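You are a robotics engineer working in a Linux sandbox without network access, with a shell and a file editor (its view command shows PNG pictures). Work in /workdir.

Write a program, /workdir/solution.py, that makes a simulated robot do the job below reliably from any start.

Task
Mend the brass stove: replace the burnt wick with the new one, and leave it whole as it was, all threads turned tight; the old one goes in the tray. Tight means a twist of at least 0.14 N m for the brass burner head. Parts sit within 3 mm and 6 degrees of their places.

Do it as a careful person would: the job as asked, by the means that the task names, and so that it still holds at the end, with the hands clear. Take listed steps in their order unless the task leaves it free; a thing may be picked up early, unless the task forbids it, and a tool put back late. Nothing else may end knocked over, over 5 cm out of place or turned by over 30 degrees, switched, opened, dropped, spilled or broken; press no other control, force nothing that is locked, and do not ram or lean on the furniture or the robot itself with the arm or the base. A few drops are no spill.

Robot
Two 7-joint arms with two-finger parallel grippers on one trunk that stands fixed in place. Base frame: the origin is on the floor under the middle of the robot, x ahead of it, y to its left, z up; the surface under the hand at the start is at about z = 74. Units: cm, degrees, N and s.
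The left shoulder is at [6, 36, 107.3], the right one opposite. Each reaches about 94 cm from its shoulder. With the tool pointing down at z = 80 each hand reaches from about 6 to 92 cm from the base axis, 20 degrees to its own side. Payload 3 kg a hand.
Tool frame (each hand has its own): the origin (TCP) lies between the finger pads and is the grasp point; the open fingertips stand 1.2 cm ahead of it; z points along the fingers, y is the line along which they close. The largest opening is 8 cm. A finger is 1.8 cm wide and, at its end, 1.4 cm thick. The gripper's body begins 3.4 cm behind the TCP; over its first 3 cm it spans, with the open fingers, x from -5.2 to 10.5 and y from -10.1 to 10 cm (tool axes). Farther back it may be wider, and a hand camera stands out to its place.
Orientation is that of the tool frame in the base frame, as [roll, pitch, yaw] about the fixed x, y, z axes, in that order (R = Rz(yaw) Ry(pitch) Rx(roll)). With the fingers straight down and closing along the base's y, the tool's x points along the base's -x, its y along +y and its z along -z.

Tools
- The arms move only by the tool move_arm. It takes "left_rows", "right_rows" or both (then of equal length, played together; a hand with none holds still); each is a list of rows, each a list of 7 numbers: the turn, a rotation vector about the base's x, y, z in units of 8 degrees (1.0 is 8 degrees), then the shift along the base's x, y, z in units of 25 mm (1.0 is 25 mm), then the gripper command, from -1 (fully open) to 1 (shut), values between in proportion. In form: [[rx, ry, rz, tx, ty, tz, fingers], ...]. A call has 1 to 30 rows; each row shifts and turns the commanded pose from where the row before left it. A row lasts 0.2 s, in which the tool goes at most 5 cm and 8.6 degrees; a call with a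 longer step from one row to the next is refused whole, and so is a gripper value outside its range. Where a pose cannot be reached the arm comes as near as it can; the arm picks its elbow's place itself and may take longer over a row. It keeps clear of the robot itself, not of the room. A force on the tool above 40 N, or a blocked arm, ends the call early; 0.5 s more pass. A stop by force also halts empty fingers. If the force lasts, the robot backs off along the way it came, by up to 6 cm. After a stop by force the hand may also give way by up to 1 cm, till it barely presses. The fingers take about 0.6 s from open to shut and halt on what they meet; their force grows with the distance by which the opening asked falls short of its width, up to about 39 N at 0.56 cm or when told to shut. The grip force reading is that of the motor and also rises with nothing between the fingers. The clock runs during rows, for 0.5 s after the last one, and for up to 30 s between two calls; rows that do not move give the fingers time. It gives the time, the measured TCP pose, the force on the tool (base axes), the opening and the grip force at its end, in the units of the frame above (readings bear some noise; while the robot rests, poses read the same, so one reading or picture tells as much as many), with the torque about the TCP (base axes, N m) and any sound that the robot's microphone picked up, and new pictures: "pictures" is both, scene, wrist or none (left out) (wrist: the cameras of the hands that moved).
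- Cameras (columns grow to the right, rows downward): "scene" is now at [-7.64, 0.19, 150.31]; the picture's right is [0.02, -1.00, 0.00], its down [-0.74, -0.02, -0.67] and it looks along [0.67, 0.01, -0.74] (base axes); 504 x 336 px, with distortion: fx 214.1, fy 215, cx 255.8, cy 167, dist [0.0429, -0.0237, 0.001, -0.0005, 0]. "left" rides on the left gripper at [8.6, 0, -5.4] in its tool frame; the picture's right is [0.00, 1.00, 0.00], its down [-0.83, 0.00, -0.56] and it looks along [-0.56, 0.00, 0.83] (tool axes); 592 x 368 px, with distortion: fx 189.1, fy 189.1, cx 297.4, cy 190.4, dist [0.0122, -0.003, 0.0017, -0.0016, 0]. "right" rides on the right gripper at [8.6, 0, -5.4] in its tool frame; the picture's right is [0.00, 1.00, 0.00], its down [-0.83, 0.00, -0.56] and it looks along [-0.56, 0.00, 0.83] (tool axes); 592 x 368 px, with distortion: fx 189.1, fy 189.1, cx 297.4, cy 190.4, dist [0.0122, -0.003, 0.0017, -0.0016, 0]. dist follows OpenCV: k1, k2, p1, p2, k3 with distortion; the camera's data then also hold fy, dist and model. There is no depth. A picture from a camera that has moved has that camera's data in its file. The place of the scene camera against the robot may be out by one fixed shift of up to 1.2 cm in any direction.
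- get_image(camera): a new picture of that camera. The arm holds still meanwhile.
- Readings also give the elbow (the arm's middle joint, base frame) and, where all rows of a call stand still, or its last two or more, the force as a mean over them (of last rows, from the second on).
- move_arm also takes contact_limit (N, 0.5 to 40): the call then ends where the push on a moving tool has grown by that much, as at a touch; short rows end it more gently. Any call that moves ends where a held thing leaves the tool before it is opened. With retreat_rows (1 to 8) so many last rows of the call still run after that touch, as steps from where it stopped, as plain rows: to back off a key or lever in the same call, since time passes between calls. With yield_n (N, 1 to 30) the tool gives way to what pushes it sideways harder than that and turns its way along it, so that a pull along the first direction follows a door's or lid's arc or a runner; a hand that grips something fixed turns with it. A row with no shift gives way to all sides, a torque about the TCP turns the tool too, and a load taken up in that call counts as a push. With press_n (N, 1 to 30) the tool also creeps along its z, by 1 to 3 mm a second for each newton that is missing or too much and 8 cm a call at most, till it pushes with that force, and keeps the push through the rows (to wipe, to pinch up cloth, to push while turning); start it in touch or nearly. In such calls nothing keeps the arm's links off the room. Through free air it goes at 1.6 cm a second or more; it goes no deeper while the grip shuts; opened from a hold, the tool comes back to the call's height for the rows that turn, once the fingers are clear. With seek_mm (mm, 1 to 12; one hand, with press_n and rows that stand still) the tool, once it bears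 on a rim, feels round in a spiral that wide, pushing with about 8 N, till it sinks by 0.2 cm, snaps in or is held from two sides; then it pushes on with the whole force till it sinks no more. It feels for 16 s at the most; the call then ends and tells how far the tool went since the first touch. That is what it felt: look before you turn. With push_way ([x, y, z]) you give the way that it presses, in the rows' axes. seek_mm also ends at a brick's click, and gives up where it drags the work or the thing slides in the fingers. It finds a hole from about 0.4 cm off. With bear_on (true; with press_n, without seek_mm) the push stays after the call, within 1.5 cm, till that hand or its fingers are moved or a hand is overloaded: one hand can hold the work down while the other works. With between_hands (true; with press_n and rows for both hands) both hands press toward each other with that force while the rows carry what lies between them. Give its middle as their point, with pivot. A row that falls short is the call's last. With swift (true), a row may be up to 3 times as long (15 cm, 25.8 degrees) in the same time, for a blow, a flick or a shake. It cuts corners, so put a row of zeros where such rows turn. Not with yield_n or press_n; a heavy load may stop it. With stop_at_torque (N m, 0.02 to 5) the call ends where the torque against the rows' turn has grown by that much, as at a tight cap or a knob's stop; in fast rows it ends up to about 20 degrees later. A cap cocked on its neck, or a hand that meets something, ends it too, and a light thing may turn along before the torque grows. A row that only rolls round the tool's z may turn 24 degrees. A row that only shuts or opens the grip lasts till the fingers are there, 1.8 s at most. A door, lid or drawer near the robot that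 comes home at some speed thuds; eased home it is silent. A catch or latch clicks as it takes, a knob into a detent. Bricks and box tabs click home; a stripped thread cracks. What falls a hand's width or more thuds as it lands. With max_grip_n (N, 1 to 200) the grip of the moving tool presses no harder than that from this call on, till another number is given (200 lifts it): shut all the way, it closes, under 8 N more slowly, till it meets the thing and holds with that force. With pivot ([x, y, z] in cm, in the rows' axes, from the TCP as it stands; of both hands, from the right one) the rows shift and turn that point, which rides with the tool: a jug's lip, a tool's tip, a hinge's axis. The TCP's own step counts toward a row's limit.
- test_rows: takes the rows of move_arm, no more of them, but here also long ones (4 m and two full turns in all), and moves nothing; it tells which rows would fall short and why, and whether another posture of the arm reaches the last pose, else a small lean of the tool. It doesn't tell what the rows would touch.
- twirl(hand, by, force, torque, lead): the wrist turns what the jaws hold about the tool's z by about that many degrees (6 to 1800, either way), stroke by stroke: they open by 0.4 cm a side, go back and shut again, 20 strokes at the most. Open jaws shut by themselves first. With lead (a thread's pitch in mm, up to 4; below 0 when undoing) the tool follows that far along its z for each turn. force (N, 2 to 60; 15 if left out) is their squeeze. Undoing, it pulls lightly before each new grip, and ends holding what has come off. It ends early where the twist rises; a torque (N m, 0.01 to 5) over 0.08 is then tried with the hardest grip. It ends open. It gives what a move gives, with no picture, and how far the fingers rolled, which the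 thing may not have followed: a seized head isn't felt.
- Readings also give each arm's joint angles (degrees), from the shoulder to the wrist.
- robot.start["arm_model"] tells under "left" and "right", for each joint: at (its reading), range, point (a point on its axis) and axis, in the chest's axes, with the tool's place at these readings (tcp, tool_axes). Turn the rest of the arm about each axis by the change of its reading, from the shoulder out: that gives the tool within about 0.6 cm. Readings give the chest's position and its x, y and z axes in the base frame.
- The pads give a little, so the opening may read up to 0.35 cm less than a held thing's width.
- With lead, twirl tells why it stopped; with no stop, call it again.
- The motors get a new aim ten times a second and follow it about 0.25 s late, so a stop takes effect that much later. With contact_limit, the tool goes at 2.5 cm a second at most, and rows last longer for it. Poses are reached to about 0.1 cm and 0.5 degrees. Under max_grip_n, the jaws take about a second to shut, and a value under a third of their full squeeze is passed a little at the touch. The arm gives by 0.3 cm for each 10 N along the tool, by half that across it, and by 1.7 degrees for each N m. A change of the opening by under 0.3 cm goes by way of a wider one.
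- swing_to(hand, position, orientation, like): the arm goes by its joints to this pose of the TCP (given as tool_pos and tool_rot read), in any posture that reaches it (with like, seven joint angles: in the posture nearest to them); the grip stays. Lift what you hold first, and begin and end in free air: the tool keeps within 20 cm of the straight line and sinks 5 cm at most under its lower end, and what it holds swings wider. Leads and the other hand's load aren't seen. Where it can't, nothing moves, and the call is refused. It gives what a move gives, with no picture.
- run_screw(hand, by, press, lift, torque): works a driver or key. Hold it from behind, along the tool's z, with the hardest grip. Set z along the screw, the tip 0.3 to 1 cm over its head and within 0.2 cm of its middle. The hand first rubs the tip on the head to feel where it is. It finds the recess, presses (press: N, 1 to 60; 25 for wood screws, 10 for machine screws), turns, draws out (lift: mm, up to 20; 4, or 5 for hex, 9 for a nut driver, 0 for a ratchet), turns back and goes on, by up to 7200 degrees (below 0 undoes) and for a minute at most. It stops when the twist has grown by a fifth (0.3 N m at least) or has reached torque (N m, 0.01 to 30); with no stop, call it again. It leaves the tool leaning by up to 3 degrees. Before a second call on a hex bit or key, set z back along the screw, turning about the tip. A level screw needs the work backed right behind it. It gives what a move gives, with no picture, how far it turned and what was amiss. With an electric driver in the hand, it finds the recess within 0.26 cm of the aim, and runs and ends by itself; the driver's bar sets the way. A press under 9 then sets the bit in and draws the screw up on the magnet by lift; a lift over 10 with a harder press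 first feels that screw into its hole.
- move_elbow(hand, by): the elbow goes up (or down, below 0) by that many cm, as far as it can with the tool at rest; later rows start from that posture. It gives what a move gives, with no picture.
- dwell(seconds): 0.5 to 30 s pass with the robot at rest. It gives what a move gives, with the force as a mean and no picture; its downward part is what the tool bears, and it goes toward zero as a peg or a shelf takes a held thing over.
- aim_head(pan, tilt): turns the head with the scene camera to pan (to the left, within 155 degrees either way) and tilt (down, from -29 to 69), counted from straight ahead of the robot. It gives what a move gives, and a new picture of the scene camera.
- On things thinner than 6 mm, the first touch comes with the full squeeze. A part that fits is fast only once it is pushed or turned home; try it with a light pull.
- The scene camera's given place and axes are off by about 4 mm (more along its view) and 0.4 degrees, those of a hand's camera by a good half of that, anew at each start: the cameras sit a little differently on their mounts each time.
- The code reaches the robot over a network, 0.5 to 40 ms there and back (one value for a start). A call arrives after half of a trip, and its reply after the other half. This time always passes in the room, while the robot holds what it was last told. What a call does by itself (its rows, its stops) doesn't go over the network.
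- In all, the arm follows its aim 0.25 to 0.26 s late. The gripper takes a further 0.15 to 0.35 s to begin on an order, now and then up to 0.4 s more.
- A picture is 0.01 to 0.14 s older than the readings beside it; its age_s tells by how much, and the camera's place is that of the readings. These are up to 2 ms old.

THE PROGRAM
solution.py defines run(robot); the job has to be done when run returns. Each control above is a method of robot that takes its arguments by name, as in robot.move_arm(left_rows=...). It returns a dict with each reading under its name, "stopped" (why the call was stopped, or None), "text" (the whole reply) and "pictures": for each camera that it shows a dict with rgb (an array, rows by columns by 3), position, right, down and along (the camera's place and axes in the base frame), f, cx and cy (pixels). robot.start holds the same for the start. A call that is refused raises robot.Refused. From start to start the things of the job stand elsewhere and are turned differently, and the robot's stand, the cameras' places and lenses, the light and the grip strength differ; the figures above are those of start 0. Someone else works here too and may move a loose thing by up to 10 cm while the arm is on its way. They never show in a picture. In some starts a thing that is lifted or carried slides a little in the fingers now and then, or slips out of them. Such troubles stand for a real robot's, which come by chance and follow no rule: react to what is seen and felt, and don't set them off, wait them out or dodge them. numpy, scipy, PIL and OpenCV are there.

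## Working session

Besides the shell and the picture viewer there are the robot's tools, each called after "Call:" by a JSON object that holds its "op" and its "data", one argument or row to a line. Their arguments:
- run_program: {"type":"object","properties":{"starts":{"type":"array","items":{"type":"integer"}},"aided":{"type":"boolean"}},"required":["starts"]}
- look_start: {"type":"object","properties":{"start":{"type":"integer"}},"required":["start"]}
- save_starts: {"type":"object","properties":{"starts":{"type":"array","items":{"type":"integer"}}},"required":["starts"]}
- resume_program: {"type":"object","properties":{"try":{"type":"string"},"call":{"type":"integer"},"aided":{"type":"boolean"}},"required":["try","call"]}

Start 0 reads:
time: 0.0
left_tool_pos: [63.76, 17.65, 111.57]
left_tool_rot: [180.0, 0.0, -180.0]
left_wrist_force: [0.9, -0.8, 0.2]
left_torque: [0.04, -0.02, -0.04]
left_opening: 7.99
left_finger_force: 0.0
left_joint angles: [12.2, 8.6, 5.8, 101.0, -0.9, 70.5, 18.2]
left_elbow: [18.48, 32.48, 137.16]
right_tool_pos: [44.63, -32.28, 115.8]
right_tool_rot: [-180.0, 0.0, 180.0]
right_wrist_force: [0.6, -0.1, -0.4]
right_torque: [0.01, 0.04, -0.03]
right_opening: 8.02
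right_finger_force: 0.0
right_joint angles: [0.3, -31.1, 4.3, 136.2, 2.3, 74.8, 3.4]
right_elbow: [-3.46, -35.65, 138.56]
chest position: [-0.01, 0.01, 107.29]
chest axes: [[1.0, 0.0, 0.0], [0.0, 1.0, 0.0], [0.0, 0.0, 1.0]]
head pan, tilt: [1.3, 48.0]
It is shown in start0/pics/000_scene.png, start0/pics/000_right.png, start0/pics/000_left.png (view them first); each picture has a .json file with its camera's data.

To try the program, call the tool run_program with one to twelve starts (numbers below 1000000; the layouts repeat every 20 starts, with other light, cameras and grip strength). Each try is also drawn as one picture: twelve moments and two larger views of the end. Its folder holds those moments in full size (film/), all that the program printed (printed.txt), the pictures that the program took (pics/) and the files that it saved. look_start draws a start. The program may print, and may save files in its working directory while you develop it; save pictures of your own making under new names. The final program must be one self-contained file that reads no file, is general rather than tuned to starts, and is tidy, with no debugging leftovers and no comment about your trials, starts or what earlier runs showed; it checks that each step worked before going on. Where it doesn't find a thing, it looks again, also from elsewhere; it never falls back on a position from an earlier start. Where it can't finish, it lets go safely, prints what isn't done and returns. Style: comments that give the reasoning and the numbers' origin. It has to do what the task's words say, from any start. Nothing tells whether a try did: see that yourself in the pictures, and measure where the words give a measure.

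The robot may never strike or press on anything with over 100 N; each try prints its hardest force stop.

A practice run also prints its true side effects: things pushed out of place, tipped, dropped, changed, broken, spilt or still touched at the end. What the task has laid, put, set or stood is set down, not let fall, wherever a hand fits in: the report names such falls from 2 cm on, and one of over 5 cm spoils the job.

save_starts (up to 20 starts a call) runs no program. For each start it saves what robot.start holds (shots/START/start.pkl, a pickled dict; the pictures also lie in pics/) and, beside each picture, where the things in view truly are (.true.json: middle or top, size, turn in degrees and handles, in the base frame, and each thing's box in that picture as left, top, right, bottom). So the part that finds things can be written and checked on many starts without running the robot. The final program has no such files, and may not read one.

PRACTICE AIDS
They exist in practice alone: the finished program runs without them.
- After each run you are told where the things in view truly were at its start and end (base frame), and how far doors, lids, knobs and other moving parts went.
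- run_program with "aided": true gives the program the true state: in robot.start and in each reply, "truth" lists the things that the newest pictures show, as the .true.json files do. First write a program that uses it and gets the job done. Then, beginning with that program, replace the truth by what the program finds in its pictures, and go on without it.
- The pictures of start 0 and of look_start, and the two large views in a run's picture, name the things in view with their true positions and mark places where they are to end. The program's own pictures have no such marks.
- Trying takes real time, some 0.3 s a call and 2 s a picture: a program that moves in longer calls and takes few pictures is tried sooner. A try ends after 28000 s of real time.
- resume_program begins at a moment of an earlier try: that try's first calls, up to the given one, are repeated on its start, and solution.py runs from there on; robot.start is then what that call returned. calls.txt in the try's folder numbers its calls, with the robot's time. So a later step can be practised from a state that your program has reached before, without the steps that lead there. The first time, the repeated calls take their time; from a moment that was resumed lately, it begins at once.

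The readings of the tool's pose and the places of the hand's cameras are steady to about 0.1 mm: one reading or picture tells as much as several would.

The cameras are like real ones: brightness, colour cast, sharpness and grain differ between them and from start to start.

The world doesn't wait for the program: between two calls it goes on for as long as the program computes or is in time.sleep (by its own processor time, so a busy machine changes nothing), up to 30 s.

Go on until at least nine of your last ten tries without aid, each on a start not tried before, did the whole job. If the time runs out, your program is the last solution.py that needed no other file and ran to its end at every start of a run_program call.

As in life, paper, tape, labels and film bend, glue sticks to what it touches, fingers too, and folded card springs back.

```bash
cd /workdir; ls -laR . | head -50; cat start0/pics/*.json; nproc; free -g; python3 -c "import cv2, scipy, numpy; print(cv2.__version__, scipy.__version__, numpy.__version__)"
```

```text
.:
total 16
drwxr-xr-x  4 agent agent 4096 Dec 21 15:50 .
drwxr-xr-x 22 root  root  4096 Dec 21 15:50 ..
drwxr-xr-x  2 agent agent 4096 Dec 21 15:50 pics
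drwxr-xr-x  3 agent agent 4096 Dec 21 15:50 start0

./pics:
total 8
drwxr-xr-x 2 agent agent 4096 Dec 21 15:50 .
drwxr-xr-x 4 agent agent 4096 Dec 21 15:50 ..

./start0:
total 12
drwxr-xr-x 3 agent agent 4096 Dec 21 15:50 .
drwxr-xr-x 4 agent agent 4096 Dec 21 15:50 ..
drwxr-xr-x 2 agent agent 4096 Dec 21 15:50 pics

./start0/pics:
total 792
drwxr-xr-x 2 agent agent   4096 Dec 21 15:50 .
drwxr-xr-x 3 agent agent   4096 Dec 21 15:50 ..
-rw-r--r-- 1 agent agent    271 Jan  1  1970 000_left.json
-rw-r--r-- 1 agent agent 279995 Jan  1  1970 000_left.png
-rw-r--r-- 1 agent agent    273 Jan  1  1970 000_right.json
-rw-r--r-- 1 agent agent 272125 Jan  1  1970 000_right.png
-rw-r--r-- 1 agent agent    271 Jan  1  1970 000_scene.json
-rw-r--r-- 1 agent agent 231965 Jan  1  1970 000_scene.png
{"position": [55.17, 17.61, 116.99], "right": [0.0003, 1.0, 0.0005], "down": [0.8272, -0.0005, 0.5619], "along": [0.5619, 0.0003, -0.8272], "f": 189.1, "cx": 297.4, "cy": 190.4, "fy": 189.1, "dist": [0.0122, -0.003, 0.0017, -0.0016, 0], "model": "radial", "age_s": 0.054}{"position": [36.06, -32.19, 121.37], "right": [0.0004, 1.0, 0.0001], "down": [0.8275, -0.0004, 0.5616], "along": [0.5616, -0.0001, -0.8275], "f": 189.1, "cx": 297.4, "cy": 190.4, "fy": 189.1, "dist": [0.0122, -0.003, 0.0017, -0.0016, 0], "model": "radial", "age_s": 0.055}{"position": [-7.64, 0.19, 150.31], "right": [0.022, -0.9998, 0.0], "down": [-0.7429, -0.0164, -0.6692], "along": [0.6691, 0.0147, -0.743], "f": 214.1, "cx": 255.8, "cy": 167.0, "fy": 215.0, "dist": [0.0429, -0.0237, 0.001, -0.0005, 0], "model": "radial", "age_s": 0.047}2
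               total        used        free      shared  buff/cache   available
Mem:               3           0           3           0           0           3
Swap:              0           0           0
4.12.0 1.16.1 2.3.5
```

View /workdir/start0/pics/000_scene.png

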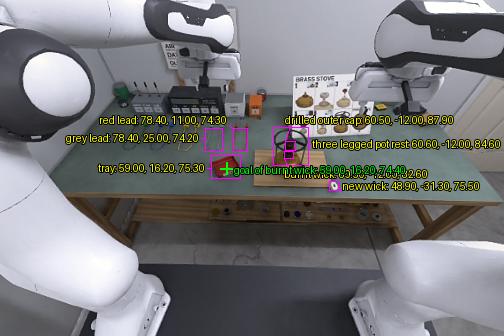

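View /workdir/start0/pics/000_right.png

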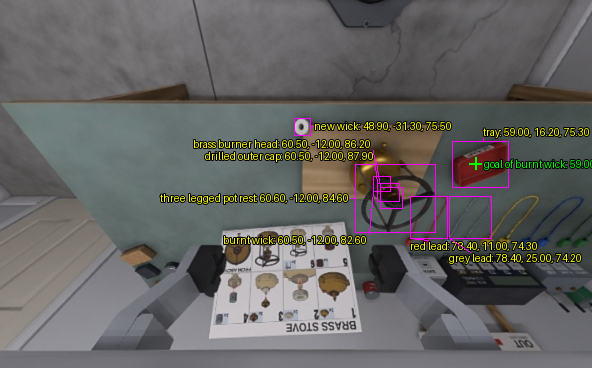

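View /workdir/start0/pics/000_left.png

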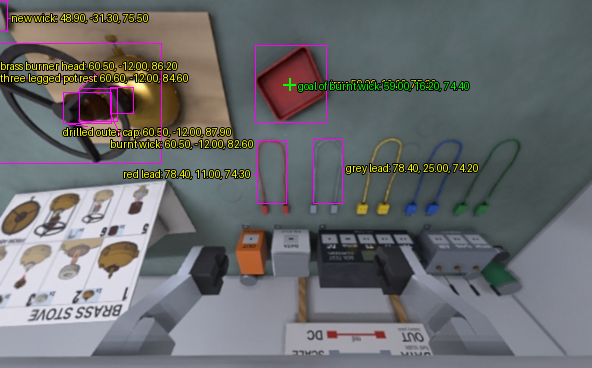

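Call:
{"op": "save_starts", "data": {
  "starts": [0,1,2,3,4,5,6,7,8,9,10,11,12,13,14,15,16,17,18,19]
}}

```text
shots/0: start.pkl, pics/000_scene.true.json, pics/000_right.true.json, pics/000_left.true.json
shots/1: start.pkl, pics/000_scene.true.json, pics/000_right.true.json, pics/000_left.true.json
shots/2: start.pkl, pics/000_scene.true.json, pics/000_right.true.json, pics/000_left.true.json
shots/3: start.pkl, pics/000_scene.true.json, pics/000_right.true.json, pics/000_left.true.json
shots/4: start.pkl, pics/000_scene.true.json, pics/000_right.true.json, pics/000_left.true.json
shots/5: start.pkl, pics/000_scene.true.json, pics/000_right.true.json, pics/000_left.true.json
shots/6: start.pkl, pics/000_scene.true.json, pics/000_right.true.json, pics/000_left.true.json
shots/7: start.pkl, pics/000_scene.true.json, pics/000_right.true.json, pics/000_left.true.json
shots/8: start.pkl, pics/000_scene.true.json, pics/000_right.true.json, pics/000_left.true.json
shots/9: start.pkl, pics/000_scene.true.json, pics/000_right.true.json, pics/000_left.true.json
shots/10: start.pkl, pics/000_scene.true.json, pics/000_right.true.json, pics/000_left.true.json
shots/11: start.pkl, pics/000_scene.true.json, pics/000_right.true.json, pics/000_left.true.json
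shots/12: start.pkl, pics/000_scene.true.json, pics/000_right.true.json, pics/000_left.true.json
shots/13: start.pkl, pics/000_scene.true.json, pics/000_right.true.json, pics/000_left.true.json
shots/14: start.pkl, pics/000_scene.true.json, pics/000_right.true.json, pics/000_left.true.json
shots/15: start.pkl, pics/000_scene.true.json, pics/000_right.true.json, pics/000_left.true.json
shots/16: start.pkl, pics/000_scene.true.json, pics/000_right.true.json, pics/000_left.true.json
shots/17: start.pkl, pics/000_scene.true.json, pics/000_right.true.json, pics/000_left.true.json
shots/18: start.pkl, pics/000_scene.true.json, pics/000_right.true.json, pics/000_left.true.json
shots/19: start.pkl, pics/000_scene.true.json, pics/000_right.true.json, pics/000_left.true.json
```

```bash
cd /workdir; ls -R shots/0; for f in shots/0/pics/*.true.json; do echo $f; cat $f; echo; done; python3 -c "
import pickle
d=pickle.load(open('shots/0/start.pkl','rb'))
for k,v in d.items():
    if k=='pictures':
        for c,p in v.items(): print(c,{a:(b if a!='rgb' else b.shape) for a,b in p.items()})
    else: print(k,repr(v))
"
```

```text
shots/0:
pics
start.pkl

shots/0/pics:
000_left.json
000_left.png
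000_left.true.json
000_right.json
000_right.png
000_right.true.json
000_scene.json
000_scene.png
000_scene.true.json
shots/0/pics/000_left.true.json
{"time_s": 0.0, "things": [{"name": "new wick", "centre": [48.9, -31.3, 75.5], "size": [3.8, 3.8, 1.2], "yaw": 170.0, "tilt": 34, "foot_top_z": [73.6, 77.3], "box": [-12, 0, 7, 31]}, {"name": "drilled outer cap", "centre": [60.5, -12.0, 87.9], "size": [3.7, 3.7, 2.9], "yaw": -90.0, "tilt": 0, "foot_top_z": [86.4, 89.3], "box": [63, 92, 111, 123]}, {"name": "three legged pot rest", "centre": [60.6, -12.0, 84.6], "size": [14.0, 13.9, 14.0], "yaw": -90.0, "tilt": 0, "foot_top_z": [77.6, 91.6], "box": [-13, 43, 161, 163]}, {"name": "brass burner head", "centre": [60.5, -12.0, 86.2], "size": [4.4, 4.4, 3.6], "yaw": -90.0, "tilt": 0, "foot_top_z": [84.4, 88.0], "box": [79, 88, 117, 121]}, {"name": "burnt wick", "centre": [60.5, -12.0, 82.6], "size": [3.8, 3.8, 1.2], "yaw": -90.0, "tilt": 0, "foot_top_z": [82.0, 83.2], "box": [110, 87, 133, 113]}, {"name": "scrap tray", "top": [59.0, 16.2, 74.4], "size": [10.4, 8.4], "yaw": -61.0}, {"name": "tray", "centre": [59.0, 16.2, 75.3], "size": [11.0, 9.0, 2.6], "yaw": -61.0, "tilt": 0, "foot_top_z": [74.0, 76.6], "box": [255, 45, 326, 122]}, {"name": "red lead", "centre": [78.4, 11.0, 74.3], "corners": [[71.0, 13.4, 74.2], [70.8, 9.1, 74.2], [88.1, 8.0, 74.6], [88.1, 14.0, 74.6]], "top_z": 74.7, "box": [257, 140, 286, 203]}, {"name": "grey lead", "centre": [78.4, 25.0, 74.2], "corners": [[70.9, 26.9, 74.2], [71.0, 22.6, 74.2], [88.1, 22.0, 74.5], [88.1, 28.0, 74.5]], "top_z": 74.5, "box": [313, 139, 342, 203]}]}
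shots/0/pics/000_right.true.json
{"time_s": 0.0, "things": [{"name": "new wick", "centre": [48.9, -31.3, 75.5], "size": [3.8, 3.8, 1.2], "yaw": 170.0, "tilt": 34, "foot_top_z": [73.6, 77.3], "box": [294, 118, 310, 135]}, {"name": "drilled outer cap", "centre": [60.5, -12.0, 87.9], "size": [3.7, 3.7, 2.9], "yaw": -90.0, "tilt": 0, "foot_top_z": [86.4, 89.3], "box": [380, 187, 402, 208]}, {"name": "three legged pot rest", "centre": [60.6, -12.0, 84.6], "size": [14.0, 13.9, 14.0], "yaw": -90.0, "tilt": 0, "foot_top_z": [77.6, 91.6], "box": [355, 164, 435, 232]}, {"name": "brass burner head", "centre": [60.5, -12.0, 86.2], "size": [4.4, 4.4, 3.6], "yaw": -90.0, "tilt": 0, "foot_top_z": [84.4, 88.0], "box": [377, 183, 399, 201]}, {"name": "burnt wick", "centre": [60.5, -12.0, 82.6], "size": [3.8, 3.8, 1.2], "yaw": -90.0, "tilt": 0, "foot_top_z": [82.0, 83.2], "box": [373, 176, 390, 191]}, {"name": "scrap tray", "top": [59.0, 16.2, 74.4], "size": [10.4, 8.4], "yaw": -61.0}, {"name": "tray", "centre": [59.0, 16.2, 75.3], "size": [11.0, 9.0, 2.6], "yaw": -61.0, "tilt": 0, "foot_top_z": [74.0, 76.6], "box": [452, 141, 508, 187]}, {"name": "red lead", "centre": [78.4, 11.0, 74.3], "corners": [[71.0, 13.4, 74.2], [70.8, 9.1, 74.2], [88.1, 8.0, 74.6], [88.1, 14.0, 74.6]], "top_z": 74.7, "box": [410, 196, 447, 238]}, {"name": "grey lead", "centre": [78.4, 25.0, 74.2], "corners": [[70.9, 26.9, 74.2], [71.0, 22.6, 74.2], [88.1, 22.0, 74.5], [88.1, 28.0, 74.5]], "top_z": 74.5, "box": [449, 196, 491, 238]}]}
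shots/0/pics/000_scene.true.json
{"time_s": 0.0, "things": [{"name": "new wick", "centre": [48.9, -31.3, 75.5], "size": [3.8, 3.8, 1.2], "yaw": 170.0, "tilt": 34, "foot_top_z": [73.6, 77.3], "box": [329, 181, 338, 190]}, {"name": "drilled outer cap", "centre": [60.5, -12.0, 87.9], "size": [3.7, 3.7, 2.9], "yaw": -90.0, "tilt": 0, "foot_top_z": [86.4, 89.3], "box": [285, 141, 295, 150]}, {"name": "three legged pot rest", "centre": [60.6, -12.0, 84.6], "size": [14.0, 13.9, 14.0], "yaw": -90.0, "tilt": 0, "foot_top_z": [77.6, 91.6], "box": [273, 127, 308, 165]}, {"name": "brass burner head", "centre": [60.5, -12.0, 86.2], "size": [4.4, 4.4, 3.6], "yaw": -90.0, "tilt": 0, "foot_top_z": [84.4, 88.0]}, {"name": "burnt wick", "centre": [60.5, -12.0, 82.6], "size": [3.8, 3.8, 1.2], "yaw": -90.0, "tilt": 0, "foot_top_z": [82.0, 83.2], "box": [284, 151, 293, 158]}, {"name": "scrap tray", "top": [59.0, 16.2, 74.4], "size": [10.4, 8.4], "yaw": -61.0}, {"name": "tray", "centre": [59.0, 16.2, 75.3], "size": [11.0, 9.0, 2.6], "yaw": -61.0, "tilt": 0, "foot_top_z": [74.0, 76.6], "box": [211, 155, 240, 178]}, {"name": "red lead", "centre": [78.4, 11.0, 74.3], "corners": [[71.0, 13.4, 74.2], [70.8, 9.1, 74.2], [88.1, 8.0, 74.6], [88.1, 14.0, 74.6]], "top_z": 74.7, "box": [233, 128, 247, 151]}, {"name": "grey lead", "centre": [78.4, 25.0, 74.2], "corners": [[70.9, 26.9, 74.2], [71.0, 22.6, 74.2], [88.1, 22.0, 74.5], [88.1, 28.0, 74.5]], "top_z": 74.5, "box": [205, 128, 222, 151]}]}
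stopped None
text 'time: 0.0\nleft_tool_pos: [63.76, 17.65, 111.57]\nleft_tool_rot: [180.0, 0.0, -180.0]\nleft_wrist_force: [0.9, -0.8, 0.2]\nleft_torque: [0.04, -0.02, -0.04]\nleft_opening: 7.99\nleft_finger_force: 0.0\nleft_joint angles: [12.2, 8.6, 5.8, 101.0, -0.9, 70.5, 18.2]\nleft_elbow: [18.48, 32.48, 137.16]\nright_tool_pos: [44.63, -32.28, 115.8]\nright_tool_rot: [-180.0, 0.0, 180.0]\nright_wrist_force: [0.6, -0.1, -0.4]\nright_torque: [0.01, 0.04, -0.03]\nright_opening: 8.02\nright_finger_force: 0.0\nright_joint angles: [0.3, -31.1, 4.3, 136.2, 2.3, 74.8, 3.4]\nright_elbow: [-3.46, -35.65, 138.56]\nchest position: [-0.01, 0.01, 107.29]\nchest axes: [[1.0, 0.0, 0.0], [0.0, 1.0, 0.0], [0.0, 0.0, 1.0]]\nhead pan, tilt: [1.3, 48.0]'
time 0.0
left_tool_pos [63.76, 17.65, 111.57]
left_tool_rot [180.0, 0.0, -180.0]
left_wrist_force [0.9, -0.8, 0.2]
left_torque [0.04, -0.02, -0.04]
left_opening 7.99
left_finger_force 0.0
left_joint angles [12.2, 8.6, 5.8, 101.0, -0.9, 70.5, 18.2]
left_elbow [18.48, 32.48, 137.16]
right_tool_pos [44.63, -32.28, 115.8]
right_tool_rot [-180.0, 0.0, 180.0]
right_wrist_force [0.6, -0.1, -0.4]
right_torque [0.01, 0.04, -0.03]
right_opening 8.02
right_finger_force 0.0
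right_joint angles [0.3, -31.1, 4.3, 136.2, 2.3, 74.8, 3.4]
right_elbow [-3.46, -35.65, 138.56]
chest position [-0.01, 0.01, 107.29]
chest axes [[1.0, 0.0, 0.0], [0.0, 1.0, 0.0], [0.0, 0.0, 1.0]]
head pan, tilt [1.3, 48.0]
scene {'position': array([ -7.64,   0.19, 150.31]), 'right': array([ 0.022 , -0.9998,  0.    ]), 'down': array([-0.7429, -0.0164, -0.6692]), 'along': array([ 0.6691,  0.0147, -0.743 ]), 'f': 214.1, 'cx': 255.8, 'cy': 167.0, 'fy': 215.0, 'dist': array([ 0.0429, -0.0237,  0.001 , -0.0005,  0.    ]), 'model': 'radial', 'age_s': 0.047, 'rgb': (336, 504, 3)}
right {'position': array([ 36.06, -32.19, 121.37]), 'right': array([4.e-04, 1.e+00, 1.e-04]), 'down': array([ 8.275e-01, -4.000e-04,  5.616e-01]), 'along': array([ 5.616e-01, -1.000e-04, -8.275e-01]), 'f': 189.1, 'cx': 297.4, 'cy': 190.4, 'fy': 189.1, 'dist': array([ 0.0122, -0.003 ,  0.0017, -0.0016,  0.    ]), 'model': 'radial', 'age_s': 0.055, 'rgb': (368, 592, 3)}
left {'position': array([ 55.17,  17.61, 116.99]), 'right': array([3.e-04, 1.e+00, 5.e-04]), 'down': array([ 8.272e-01, -5.000e-04,  5.619e-01]), 'along': array([ 5.619e-01,  3.000e-04, -8.272e-01]), 'f': 189.1, 'cx': 297.4, 'cy': 190.4, 'fy': 189.1, 'dist': array([ 0.0122, -0.003 ,  0.0017, -0.0016,  0.    ]), 'model': 'radial', 'age_s': 0.054, 'rgb': (368, 592, 3)}
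arm_model {'left': {'at': [12.16, 8.6, 5.84, 100.98, -0.93, 70.46, 18.24], 'range': [[-164.0, 164.0], [-99.0, 99.0], [-164.0, 164.0], [6.0, 174.0], [-164.0, 164.0], [-33.0, 179.0], [-209.0, 119.0]], 'point': [[6.0, 36.0, 0.0], [6.0, 36.0, 0.0], [10.62, 35.01, 31.25], [18.37, 32.48, 30.02], [55.41, 20.41, 24.96], [55.41, 20.41, 24.96], [63.77, 17.66, 14.26]], 'axis': [[0.0, 0.0, -1.0], [0.2107, 0.9776, 0.0], [-0.1461, 0.0315, -0.9888], [0.3078, 0.9513, -0.0152], [-0.8951, 0.295, 0.3343], [0.313, 0.9497, 0.0001], [-0.0002, 0.0, 1.0]], 'slides': [False, False, False, False, False, False, False], 'tcp': [63.77, 17.66, 4.26], 'tool_axes': [[-1.0, 0.0, -0.0002], [0.0, 1.0, 0.0], [0.0002, 0.0, -1.0]]}, 'right': {'at': [0.29, -31.08, 4.3, 136.22, 2.3, 74.8, 3.36], 'range': [[-164.0, 164.0], [-99.0, 99.0], [-164.0, 164.0], [6.0, 174.0], [-164.0, 164.0], [-33.0, 179.0], [-209.0, 119.0]], 'point': [[6.0, -36.0, 0.0], [6.0, -36.0, 0.0], [-10.31, -36.08, 27.06], [-3.27, -35.43, 31.31], [35.86, -32.8, 29.2], [35.86, -32.8, 29.2], [44.65, -32.28, 18.5]], 'axis': [[0.0, 0.0, 1.0], [-0.005, 1.0, 0.0], [-0.5162, -0.0026, 0.8565], [-0.0692, 0.9969, -0.0387], [0.9633, 0.0567, -0.2622], [-0.0587, 0.9983, 0.0], [-0.0001, 0.0, -1.0]], 'slides': [False, False, False, False, False, False, False], 'tcp': [44.65, -32.28, 8.5], 'tool_axes': [[-1.0, 0.0, 0.0001], [0.0, 1.0, 0.0], [-0.0001, 0.0, -1.0]]}}
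```

```bash
cd /workdir; mkdir -p view; cat > tab.py <<'E'
import json,pickle
for s in range(20):
    th={}
    for c in ['scene','left','right']:
        for t in json.load(open(f'shots/{s}/pics/000_{c}.true.json'))['things']: th[t['name']]=t
    d=pickle.load(open(f'shots/{s}/start.pkl','rb'))
    print(s,'L',d['left_tool_pos'],'R',d['right_tool_pos'],d['head pan, tilt'],d['chest position'])
    for n,t in th.items():
        if 'lead' in n: continue
        print('    ',n,t.get('centre',t.get('top')),t.get('size'),t.get('yaw'),t.get('tilt'),t.get('foot_top_z'))
E
python3 tab.py
```

```text
0 L [63.76, 17.65, 111.57] R [44.63, -32.28, 115.8] [1.3, 48.0] [-0.01, 0.01, 107.29]
     new wick [48.9, -31.3, 75.5] [3.8, 3.8, 1.2] 170.0 34 [73.6, 77.3]
     drilled outer cap [60.5, -12.0, 87.9] [3.7, 3.7, 2.9] -90.0 0 [86.4, 89.3]
     three legged pot rest [60.6, -12.0, 84.6] [14.0, 13.9, 14.0] -90.0 0 [77.6, 91.6]
     brass burner head [60.5, -12.0, 86.2] [4.4, 4.4, 3.6] -90.0 0 [84.4, 88.0]
     burnt wick [60.5, -12.0, 82.6] [3.8, 3.8, 1.2] -90.0 0 [82.0, 83.2]
     scrap tray [59.0, 16.2, 74.4] [10.4, 8.4] -61.0 None None
     tray [59.0, 16.2, 75.3] [11.0, 9.0, 2.6] -61.0 0 [74.0, 76.6]
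1 L [64.25, 10.39, 109.3] R [52.72, -41.55, 108.3] [-2.8, 48.0] [-0.0, -0.01, 107.3]
     new wick [49.0, -32.3, 75.3] [3.8, 3.8, 1.2] -60.0 24 [73.7, 76.8]
     drilled outer cap [55.5, -12.0, 87.9] [3.7, 3.7, 2.9] -90.0 0 [86.4, 89.3]
     three legged pot rest [55.6, -12.0, 84.6] [14.0, 13.9, 14.0] -90.0 0 [77.6, 91.6]
     brass burner head [55.5, -12.0, 86.2] [4.4, 4.4, 3.6] -90.0 0 [84.4, 88.0]
     burnt wick [55.5, -12.0, 82.6] [3.8, 3.8, 1.2] -90.0 0 [82.0, 83.2]
     scrap tray [50.2, 16.7, 74.4] [10.4, 8.4] -110.0 None None
     tray [50.2, 16.7, 75.3] [11.0, 9.0, 2.6] -110.0 0 [74.0, 76.6]
     brass stove tank [54.7, -12.0, 80.1] [12.8, 16.1, 9.9] -90.0 0 [75.2, 85.1]
     red plug [85.2, 14.0, 74.6] [1.3, 1.3, 4.6] -90.0 90 [74.0, 75.3]
     grey plug [85.1, 28.0, 74.5] [1.7, 1.0, 4.5] -90.0 90 [74.0, 75.0]
     brass stove project board [54.5, -14.0, 75.0] [34.0, 22.0, 2.0] -90.0 0 [74.0, 76.0]
2 L [63.78, 22.46, 108.21] R [63.38, -24.26, 107.55] [7.4, 45.7] [-0.01, -0.01, 107.3]
     new wick [62.3, -18.6, 75.8] [3.8, 3.8, 1.2] -56.0 0 [75.2, 76.4]
     drilled outer cap [65.5, -2.0, 87.9] [3.7, 3.7, 2.9] -90.0 0 [86.4, 89.3]
     three legged pot rest [65.6, -2.0, 84.6] [14.0, 13.9, 14.0] -90.0 0 [77.6, 91.6]
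     brass burner head [65.5, -2.0, 86.2] [4.4, 4.4, 3.6] -90.0 0 [84.4, 88.0]
     burnt wick [65.5, -2.0, 82.6] [3.8, 3.8, 1.2] -90.0 0 [82.0, 83.2]
     scrap tray [64.7, 21.0, 74.4] [10.4, 8.4] -100.0 None None
     tray [64.7, 21.0, 75.3] [11.0, 9.0, 2.6] -100.0 0 [74.0, 76.6]
     brass stove tank [64.7, -2.0, 80.1] [12.8, 16.1, 9.9] -90.0 0 [75.2, 85.1]
     brass stove project board [64.5, -4.0, 75.0] [34.0, 22.0, 2.0] -90.0 0 [74.0, 76.0]
3 L [59.65, 18.83, 115.74] R [44.39, -26.26, 105.32] [2.0, 42.7] [0.0, -0.01, 107.3]
     new wick [66.4, -18.1, 75.8] [3.8, 3.8, 1.2] -151.0 0 [75.2, 76.4]
     drilled outer cap [65.5, -7.0, 87.9] [3.7, 3.7, 2.9] -90.0 0 [86.4, 89.3]
     three legged pot rest [65.6, -7.0, 84.6] [14.0, 13.9, 14.0] -90.0 0 [77.6, 91.6]
     brass burner head [65.5, -7.0, 86.2] [4.4, 4.4, 3.6] -90.0 0 [84.4, 88.0]
     burnt wick [65.5, -7.0, 82.6] [3.8, 3.8, 1.2] -90.0 0 [82.0, 83.2]
     scrap tray [64.1, 20.1, 74.4] [10.4, 8.4] -107.0 None None
     brass stove tank [64.7, -7.0, 80.1] [12.8, 16.1, 9.9] -90.0 0 [75.2, 85.1]
     brass stove project board [64.5, -9.0, 75.0] [34.0, 22.0, 2.0] -90.0 0 [74.0, 76.0]
     tray [64.1, 20.1, 75.3] [11.0, 9.0, 2.6] -107.0 0 [74.0, 76.6]
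4 L [63.25, 17.68, 111.31] R [57.45, -33.17, 109.02] [-8.1, 47.5] [0.0, 0.01, 107.29]
     new wick [47.0, -32.5, 75.2] [3.8, 3.8, 1.2] 13.0 23 [73.8, 76.7]
     drilled outer cap [55.5, -12.0, 87.9] [3.7, 3.7, 2.9] -90.0 0 [86.4, 89.3]
     three legged pot rest [55.6, -12.0, 84.6] [14.0, 13.9, 14.0] -90.0 0 [77.6, 91.6]
     brass burner head [55.5, -12.0, 86.2] [4.4, 4.4, 3.6] -90.0 0 [84.4, 88.0]
     burnt wick [55.5, -12.0, 82.6] [3.8, 3.8, 1.2] -90.0 0 [82.0, 83.2]
     scrap tray [51.3, 14.4, 74.4] [10.4, 8.4] -66.0 None None
     brass stove tank [54.7, -12.0, 80.1] [12.8, 16.1, 9.9] -90.0 0 [75.2, 85.1]
     tray [51.3, 14.4, 75.3] [11.0, 9.0, 2.6] -66.0 0 [74.0, 76.6]
     brass stove leaflet [86.2, -40.7, 87.3] [42.0, 19.3, 26.5] -99.0 0 [74.0, 100.5]
     brass stove project board [54.5, -14.0, 75.0] [34.0, 22.0, 2.0] -90.0 0 [74.0, 76.0]
     red plug [85.2, 8.0, 74.6] [1.3, 1.3, 4.6] -90.0 90 [74.0, 75.3]
     grey plug [85.1, 22.0, 74.5] [1.7, 1.0, 4.5] -90.0 90 [74.0, 75.0]
5 L [33.22, 4.88, 114.23] R [52.96, -32.45, 106.42] [-6.4, 41.7] [-0.0, -0.01, 107.32]
     new wick [68.2, -42.3, 74.6] [3.8, 3.8, 1.2] -85.0 0 [74.0, 75.2]
     drilled outer cap [70.5, -17.0, 87.9] [3.7, 3.7, 2.9] -90.0 0 [86.4, 89.3]
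     three legged pot rest [70.6, -17.0, 84.6] [14.0, 13.9, 14.0] -90.0 0 [77.6, 91.6]
     brass burner head [70.5, -17.0, 86.2] [4.4, 4.4, 3.6] -90.0 0 [84.4, 88.0]
     burnt wick [70.5, -17.0, 82.6] [3.8, 3.8, 1.2] -90.0 0 [82.0, 83.2]
     scrap tray [63.3, 10.4, 74.4] [10.4, 8.4] -73.0 None None
     brass stove tank [69.7, -17.0, 80.1] [12.8, 16.1, 9.9] -90.0 0 [75.2, 85.1]
     brass stove project board [69.5, -19.0, 75.0] [34.0, 22.0, 2.0] -90.0 0 [74.0, 76.0]
6 L [63.17, 22.84, 113.26] R [56.25, -24.23, 110.32] [-3.8, 47.3] [-0.0, -0.0, 107.3]
     new wick [51.2, -14.9, 75.8] [3.8, 3.8, 1.2] -81.0 0 [75.2, 76.4]
     drilled outer cap [60.5, -2.0, 87.9] [3.7, 3.7, 2.9] -90.0 0 [86.4, 89.3]
     three legged pot rest [60.6, -2.0, 84.6] [14.0, 13.9, 14.0] -90.0 0 [77.6, 91.6]
     brass burner head [60.5, -2.0, 86.2] [4.4, 4.4, 3.6] -90.0 0 [84.4, 88.0]
     burnt wick [60.5, -2.0, 82.6] [3.8, 3.8, 1.2] -90.0 0 [82.0, 83.2]
     scrap tray [58.5, 22.1, 74.4] [10.4, 8.4] -75.0 None None
     tray [58.5, 22.1, 75.3] [11.0, 9.0, 2.6] -75.0 0 [74.0, 76.6]
     brass stove tank [59.7, -2.0, 80.1] [12.8, 16.1, 9.9] -90.0 0 [75.2, 85.1]
     brass stove project board [59.5, -4.0, 75.0] [34.0, 22.0, 2.0] -90.0 0 [74.0, 76.0]
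     brass stove leaflet [89.7, -13.3, 87.3] [42.0, 19.3, 26.5] -90.0 0 [74.0, 100.5]
7 L [53.63, 30.71, 110.81] R [51.14, -20.7, 111.42] [-0.3, 50.4] [0.0, -0.0, 107.3]
     new wick [43.6, -23.6, 74.6] [3.8, 3.8, 1.2] 24.0 0 [74.0, 75.2]
     drilled outer cap [50.5, 3.0, 87.9] [3.7, 3.7, 2.9] -90.0 0 [86.4, 89.3]
     three legged pot rest [50.6, 3.0, 84.6] [14.0, 13.9, 14.0] -90.0 0 [77.6, 91.6]
     brass burner head [50.5, 3.0, 86.2] [4.4, 4.4, 3.6] -90.0 0 [84.4, 88.0]
     burnt wick [50.5, 3.0, 82.6] [3.8, 3.8, 1.2] -90.0 0 [82.0, 83.2]
     scrap tray [44.5, 27.0, 74.4] [10.4, 8.4] -91.0 None None
     tray [44.5, 27.0, 75.3] [11.0, 9.0, 2.6] -91.0 0 [74.0, 76.6]
     brass stove tank [49.7, 3.0, 80.1] [12.8, 16.1, 9.9] -90.0 0 [75.2, 85.1]
     brass stove leaflet [82.7, -24.1, 87.3] [42.0, 19.3, 26.5] -103.0 0 [74.0, 100.5]
     brass stove project board [49.5, 1.0, 75.0] [34.0, 22.0, 2.0] -90.0 0 [74.0, 76.0]
     red plug [80.2, 29.0, 74.6] [1.3, 1.3, 4.6] -90.0 90 [74.0, 75.3]
8 L [57.26, 15.68, 110.49] R [50.01, -28.47, 113.42] [-8.9, 47.1] [0.01, -0.0, 107.3]
     new wick [46.3, -27.0, 74.6] [3.8, 3.8, 1.2] -125.0 0 [74.0, 75.2]
     drilled outer cap [60.5, -12.0, 87.9] [3.7, 3.7, 2.9] -90.0 0 [86.4, 89.3]
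     three legged pot rest [60.6, -12.0, 84.6] [14.0, 13.9, 14.0] -90.0 0 [77.6, 91.6]
     brass burner head [60.5, -12.0, 86.2] [4.4, 4.4, 3.6] -90.0 0 [84.4, 88.0]
     burnt wick [60.5, -12.0, 82.6] [3.8, 3.8, 1.2] -90.0 0 [82.0, 83.2]
     scrap tray [58.4, 16.0, 74.4] [10.4, 8.4] -120.0 None None
     tray [58.4, 16.0, 75.3] [11.0, 9.0, 2.6] -120.0 0 [74.0, 76.6]
     brass stove tank [59.7, -12.0, 80.1] [12.8, 16.1, 9.9] -90.0 0 [75.2, 85.1]
     brass stove project board [59.5, -14.0, 75.0] [34.0, 22.0, 2.0] -90.0 0 [74.0, 76.0]
9 L [53.73, 22.1, 108.37] R [50.05, -28.29, 115.93] [2.9, 45.8] [0.0, -0.01, 107.3]
     new wick [51.2, -22.6, 74.6] [3.8, 3.8, 1.2] -21.0 0 [74.0, 75.2]
     drilled outer cap [65.5, -2.0, 87.9] [3.7, 3.7, 2.9] -90.0 0 [86.4, 89.3]
     three legged pot rest [65.6, -2.0, 84.6] [14.0, 13.9, 14.0] -90.0 0 [77.6, 91.6]
     brass burner head [65.5, -2.0, 86.2] [4.4, 4.4, 3.6] -90.0 0 [84.4, 88.0]
     burnt wick [65.5, -2.0, 82.6] [3.8, 3.8, 1.2] -90.0 0 [82.0, 83.2]
     scrap tray [63.5, 23.3, 74.4] [10.4, 8.4] -90.0 None None
     tray [63.5, 23.3, 75.3] [11.0, 9.0, 2.6] -90.0 0 [74.0, 76.6]
     brass stove tank [64.7, -2.0, 80.1] [12.8, 16.1, 9.9] -90.0 0 [75.2, 85.1]
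     brass stove project board [64.5, -4.0, 75.0] [34.0, 22.0, 2.0] -90.0 0 [74.0, 76.0]
10 L [65.85, 21.04, 109.23] R [57.75, -24.6, 111.16] [5.8, 44.0] [-0.02, -0.01, 107.29]
     new wick [64.0, -21.7, 75.8] [3.8, 3.8, 1.2] 99.0 0 [75.2, 76.4]
     drilled outer cap [65.5, -7.0, 87.9] [3.7, 3.7, 2.9] -90.0 0 [86.4, 89.3]
     three legged pot rest [65.6, -7.0, 84.6] [14.0, 13.9, 14.0] -90.0 0 [77.6, 91.6]
     brass burner head [65.5, -7.0, 86.2] [4.4, 4.4, 3.6] -90.0 0 [84.4, 88.0]
     burnt wick [65.5, -7.0, 82.6] [3.8, 3.8, 1.2] -90.0 0 [82.0, 83.2]
     scrap tray [60.4, 18.7, 74.4] [10.4, 8.4] -73.0 None None
     tray [60.4, 18.7, 75.3] [11.0, 9.0, 2.6] -73.0 0 [74.0, 76.6]
     brass stove tank [64.7, -7.0, 80.1] [12.8, 16.1, 9.9] -90.0 0 [75.2, 85.1]
     brass stove project board [64.5, -9.0, 75.0] [34.0, 22.0, 2.0] -90.0 0 [74.0, 76.0]
11 L [61.54, 19.06, 115.74] R [56.07, -39.95, 110.74] [2.1, 47.5] [-0.0, 0.0, 107.3]
     new wick [58.2, -25.8, 75.8] [3.8, 3.8, 1.2] 82.0 0 [75.2, 76.4]
     drilled outer cap [55.5, -12.0, 87.9] [3.7, 3.7, 2.9] -90.0 0 [86.4, 89.3]
     three legged pot rest [55.6, -12.0, 84.6] [14.0, 13.9, 14.0] -90.0 0 [77.6, 91.6]
     brass burner head [55.5, -12.0, 86.2] [4.4, 4.4, 3.6] -90.0 0 [84.4, 88.0]
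     burnt wick [55.5, -12.0, 82.6] [3.8, 3.8, 1.2] -90.0 0 [82.0, 83.2]
     scrap tray [54.2, 15.6, 74.4] [10.4, 8.4] -82.0 None None
     tray [54.2, 15.6, 75.3] [11.0, 9.0, 2.6] -82.0 0 [74.0, 76.6]
     brass stove tank [54.7, -12.0, 80.1] [12.8, 16.1, 9.9] -90.0 0 [75.2, 85.1]
     brass stove project board [54.5, -14.0, 75.0] [34.0, 22.0, 2.0] -90.0 0 [74.0, 76.0]
12 L [51.01, 12.91, 113.52] R [48.36, -30.28, 111.26] [-3.7, 46.8] [0.0, 0.02, 107.29]
     new wick [46.3, -27.5, 74.6] [3.8, 3.8, 1.2] -71.0 0 [74.0, 75.2]
     drilled outer cap [60.5, -12.0, 87.9] [3.7, 3.7, 2.9] -90.0 0 [86.4, 89.3]
     three legged pot rest [60.6, -12.0, 84.6] [14.0, 13.9, 14.0] -90.0 0 [77.6, 91.6]
     brass burner head [60.5, -12.0, 86.2] [4.4, 4.4, 3.6] -90.0 0 [84.4, 88.0]
     burnt wick [60.5, -12.0, 82.6] [3.8, 3.8, 1.2] -90.0 0 [82.0, 83.2]
     scrap tray [58.1, 15.2, 74.4] [10.4, 8.4] -104.0 None None
     tray [58.1, 15.2, 75.3] [11.0, 9.0, 2.6] -104.0 0 [74.0, 76.6]
     brass stove tank [59.7, -12.0, 80.1] [12.8, 16.1, 9.9] -90.0 0 [75.2, 85.1]
     brass stove project board [59.5, -14.0, 75.0] [34.0, 22.0, 2.0] -90.0 0 [74.0, 76.0]
13 L [57.79, 22.59, 112.87] R [50.93, -13.39, 105.68] [-0.1, 45.9] [0.01, 0.02, 107.3]
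     new wick [54.3, -20.8, 74.6] [3.8, 3.8, 1.2] 123.0 0 [74.0, 75.2]
     drilled outer cap [60.5, 3.0, 87.9] [3.7, 3.7, 2.9] -90.0 0 [86.4, 89.3]
     three legged pot rest [60.6, 3.0, 84.6] [14.0, 13.9, 14.0] -90.0 0 [77.6, 91.6]
     brass burner head [60.5, 3.0, 86.2] [4.4, 4.4, 3.6] -90.0 0 [84.4, 88.0]
     burnt wick [60.5, 3.0, 82.6] [3.8, 3.8, 1.2] -90.0 0 [82.0, 83.2]
     scrap tray [59.9, 29.9, 74.4] [10.4, 8.4] -108.0 None None
     brass stove tank [59.7, 3.0, 80.1] [12.8, 16.1, 9.9] -90.0 0 [75.2, 85.1]
     brass stove project board [59.5, 1.0, 75.0] [34.0, 22.0, 2.0] -90.0 0 [74.0, 76.0]
     tray [59.9, 29.9, 75.3] [11.0, 9.0, 2.6] -108.0 0 [74.0, 76.6]
14 L [65.19, 16.2, 108.66] R [44.27, -29.75, 110.6] [1.8, 50.7] [-0.0, 0.01, 107.29]
     new wick [43.1, -24.1, 75.6] [3.8, 3.8, 1.2] -37.0 43 [73.4, 77.8]
     drilled outer cap [55.5, -12.0, 87.9] [3.7, 3.7, 2.9] -90.0 0 [86.4, 89.3]
     three legged pot rest [55.6, -12.0, 84.6] [14.0, 13.9, 14.0] -90.0 0 [77.6, 91.6]
     brass burner head [55.5, -12.0, 86.2] [4.4, 4.4, 3.6] -90.0 0 [84.4, 88.0]
     burnt wick [55.5, -12.0, 82.6] [3.8, 3.8, 1.2] -90.0 0 [82.0, 83.2]
     scrap tray [49.9, 13.1, 74.4] [10.4, 8.4] -57.0 None None
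     tray [49.9, 13.1, 75.3] [11.0, 9.0, 2.6] -57.0 0 [74.0, 76.6]
     brass stove tank [54.7, -12.0, 80.1] [12.8, 16.1, 9.9] -90.0 0 [75.2, 85.1]
     red plug [85.2, 8.0, 74.6] [1.3, 1.3, 4.6] -90.0 90 [74.0, 75.3]
     grey plug [85.1, 28.0, 74.5] [1.7, 1.0, 4.5] -90.0 90 [74.0, 75.0]
     brass stove project board [54.5, -14.0, 75.0] [34.0, 22.0, 2.0] -90.0 0 [74.0, 76.0]
15 L [57.17, 21.33, 110.79] R [58.43, -31.38, 110.81] [6.6, 49.0] [0.01, 0.02, 107.3]
     new wick [46.9, -19.1, 75.8] [3.8, 3.8, 1.2] 50.0 0 [75.2, 76.4]
     drilled outer cap [55.5, -7.0, 87.9] [3.7, 3.7, 2.9] -90.0 0 [86.4, 89.3]
     three legged pot rest [55.6, -7.0, 84.6] [14.0, 13.9, 14.0] -90.0 0 [77.6, 91.6]
     brass burner head [55.5, -7.0, 86.2] [4.4, 4.4, 3.6] -90.0 0 [84.4, 88.0]
     burnt wick [55.5, -7.0, 82.6] [3.8, 3.8, 1.2] -90.0 0 [82.0, 83.2]
     scrap tray [47.4, 16.2, 74.4] [10.4, 8.4] -95.0 None None
     tray [47.4, 16.2, 75.3] [11.0, 9.0, 2.6] -95.0 0 [74.0, 76.6]
     brass stove leaflet [86.2, -20.5, 87.3] [42.0, 19.3, 26.5] -87.0 0 [74.0, 100.5]
     brass stove tank [54.7, -7.0, 80.1] [12.8, 16.1, 9.9] -90.0 0 [75.2, 85.1]
     brass stove project board [54.5, -9.0, 75.0] [34.0, 22.0, 2.0] -90.0 0 [74.0, 76.0]
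16 L [56.62, 23.62, 112.99] R [52.91, -26.34, 114.19] [-3.9, 45.5] [0.01, -0.0, 107.31]
     new wick [48.8, -18.9, 75.8] [3.8, 3.8, 1.2] 99.0 0 [75.2, 76.4]
     drilled outer cap [60.5, -2.0, 87.9] [3.7, 3.7, 2.9] -90.0 0 [86.4, 89.3]
     three legged pot rest [60.6, -2.0, 84.6] [14.0, 13.9, 14.0] -90.0 0 [77.6, 91.6]
     brass burner head [60.5, -2.0, 86.2] [4.4, 4.4, 3.6] -90.0 0 [84.4, 88.0]
     burnt wick [60.5, -2.0, 82.6] [3.8, 3.8, 1.2] -90.0 0 [82.0, 83.2]
     scrap tray [60.9, 23.3, 74.4] [10.4, 8.4] -85.0 None None
     tray [60.9, 23.3, 75.3] [11.0, 9.0, 2.6] -85.0 0 [74.0, 76.6]
     brass stove tank [59.7, -2.0, 80.1] [12.8, 16.1, 9.9] -90.0 0 [75.2, 85.1]
17 L [54.18, 14.39, 111.89] R [55.53, -25.69, 108.5] [1.1, 56.1] [-0.01, -0.01, 107.29]
     new wick [47.2, -33.1, 74.6] [3.8, 3.8, 1.2] -1.0 0 [74.0, 75.2]
     drilled outer cap [55.5, -7.0, 87.9] [3.7, 3.7, 2.9] -90.0 0 [86.4, 89.3]
     three legged pot rest [55.6, -7.0, 84.6] [14.0, 13.9, 14.0] -90.0 0 [77.6, 91.6]
     brass burner head [55.5, -7.0, 86.2] [4.4, 4.4, 3.6] -90.0 0 [84.4, 88.0]
     burnt wick [55.5, -7.0, 82.6] [3.8, 3.8, 1.2] -90.0 0 [82.0, 83.2]
     scrap tray [54.8, 19.1, 74.4] [10.4, 8.4] -102.0 None None
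     brass stove tank [54.7, -7.0, 80.1] [12.8, 16.1, 9.9] -90.0 0 [75.2, 85.1]
     tray [54.8, 19.1, 75.3] [11.0, 9.0, 2.6] -102.0 0 [74.0, 76.6]
     brass stove project board [54.5, -9.0, 75.0] [34.0, 22.0, 2.0] -90.0 0 [74.0, 76.0]
     brass stove leaflet [87.5, -33.5, 87.3] [42.0, 19.3, 26.5] -95.0 0 [74.0, 100.5]
18 L [57.31, 21.26, 109.73] R [51.18, -24.16, 106.59] [-2.0, 47.8] [-0.01, -0.0, 107.3]
     new wick [46.3, -29.0, 74.6] [3.8, 3.8, 1.2] -49.0 0 [74.0, 75.2]
     drilled outer cap [55.5, -7.0, 87.9] [3.7, 3.7, 2.9] -90.0 0 [86.4, 89.3]
     three legged pot rest [55.6, -7.0, 84.6] [14.0, 13.9, 14.0] -90.0 0 [77.6, 91.6]
     brass burner head [55.5, -7.0, 86.2] [4.4, 4.4, 3.6] -90.0 0 [84.4, 88.0]
     burnt wick [55.5, -7.0, 82.6] [3.8, 3.8, 1.2] -90.0 0 [82.0, 83.2]
     scrap tray [48.0, 21.1, 74.4] [10.4, 8.4] -94.0 None None
     brass stove tank [54.7, -7.0, 80.1] [12.8, 16.1, 9.9] -90.0 0 [75.2, 85.1]
     brass stove project board [54.5, -9.0, 75.0] [34.0, 22.0, 2.0] -90.0 0 [74.0, 76.0]
     tray [48.0, 21.1, 75.3] [11.0, 9.0, 2.6] -94.0 0 [74.0, 76.6]
     brass stove leaflet [87.7, -19.2, 87.3] [42.0, 19.3, 26.5] -80.0 0 [74.0, 100.5]
     red plug [85.2, 19.0, 74.6] [1.3, 1.3, 4.6] -90.0 90 [74.0, 75.3]
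19 L [54.7, 23.21, 111.87] R [49.46, -20.34, 114.0] [-0.4, 45.3] [0.0, 0.03, 107.31]
     new wick [67.7, -14.0, 75.8] [3.8, 3.8, 1.2] -11.0 0 [75.2, 76.4]
     drilled outer cap [65.5, -2.0, 87.9] [3.7, 3.7, 2.9] -90.0 0 [86.4, 89.3]
     three legged pot rest [65.6, -2.0, 84.6] [14.0, 13.9, 14.0] -90.0 0 [77.6, 91.6]
     brass burner head [65.5, -2.0, 86.2] [4.4, 4.4, 3.6] -90.0 0 [84.4, 88.0]
     burnt wick [65.5, -2.0, 82.6] [3.8, 3.8, 1.2] -90.0 0 [82.0, 83.2]
     scrap tray [60.6, 24.2, 74.4] [10.4, 8.4] -83.0 None None
     tray [60.6, 24.2, 75.3] [11.0, 9.0, 2.6] -83.0 0 [74.0, 76.6]
     brass stove tank [64.7, -2.0, 80.1] [12.8, 16.1, 9.9] -90.0 0 [75.2, 85.1]
```

```bash
cd /workdir; python3 -c "
import pickle,cv2,numpy as np
d=pickle.load(open('shots/0/start.pkl','rb'))
im=d['pictures']['scene']['rgb'][60:210,190:390]
cv2.imwrite('view/a.png',cv2.resize(im,None,fx=6,fy=6,interpolation=cv2.INTER_CUBIC)[...,::-1])
im=d['pictures']['right']['rgb'][100:350,190:450]
cv2.imwrite('view/b.png',cv2.resize(im[::-1,::-1],None,fx=4.5,fy=4.5,interpolation=cv2.INTER_CUBIC)[...,::-1])
"
```

```text
(no output)
```

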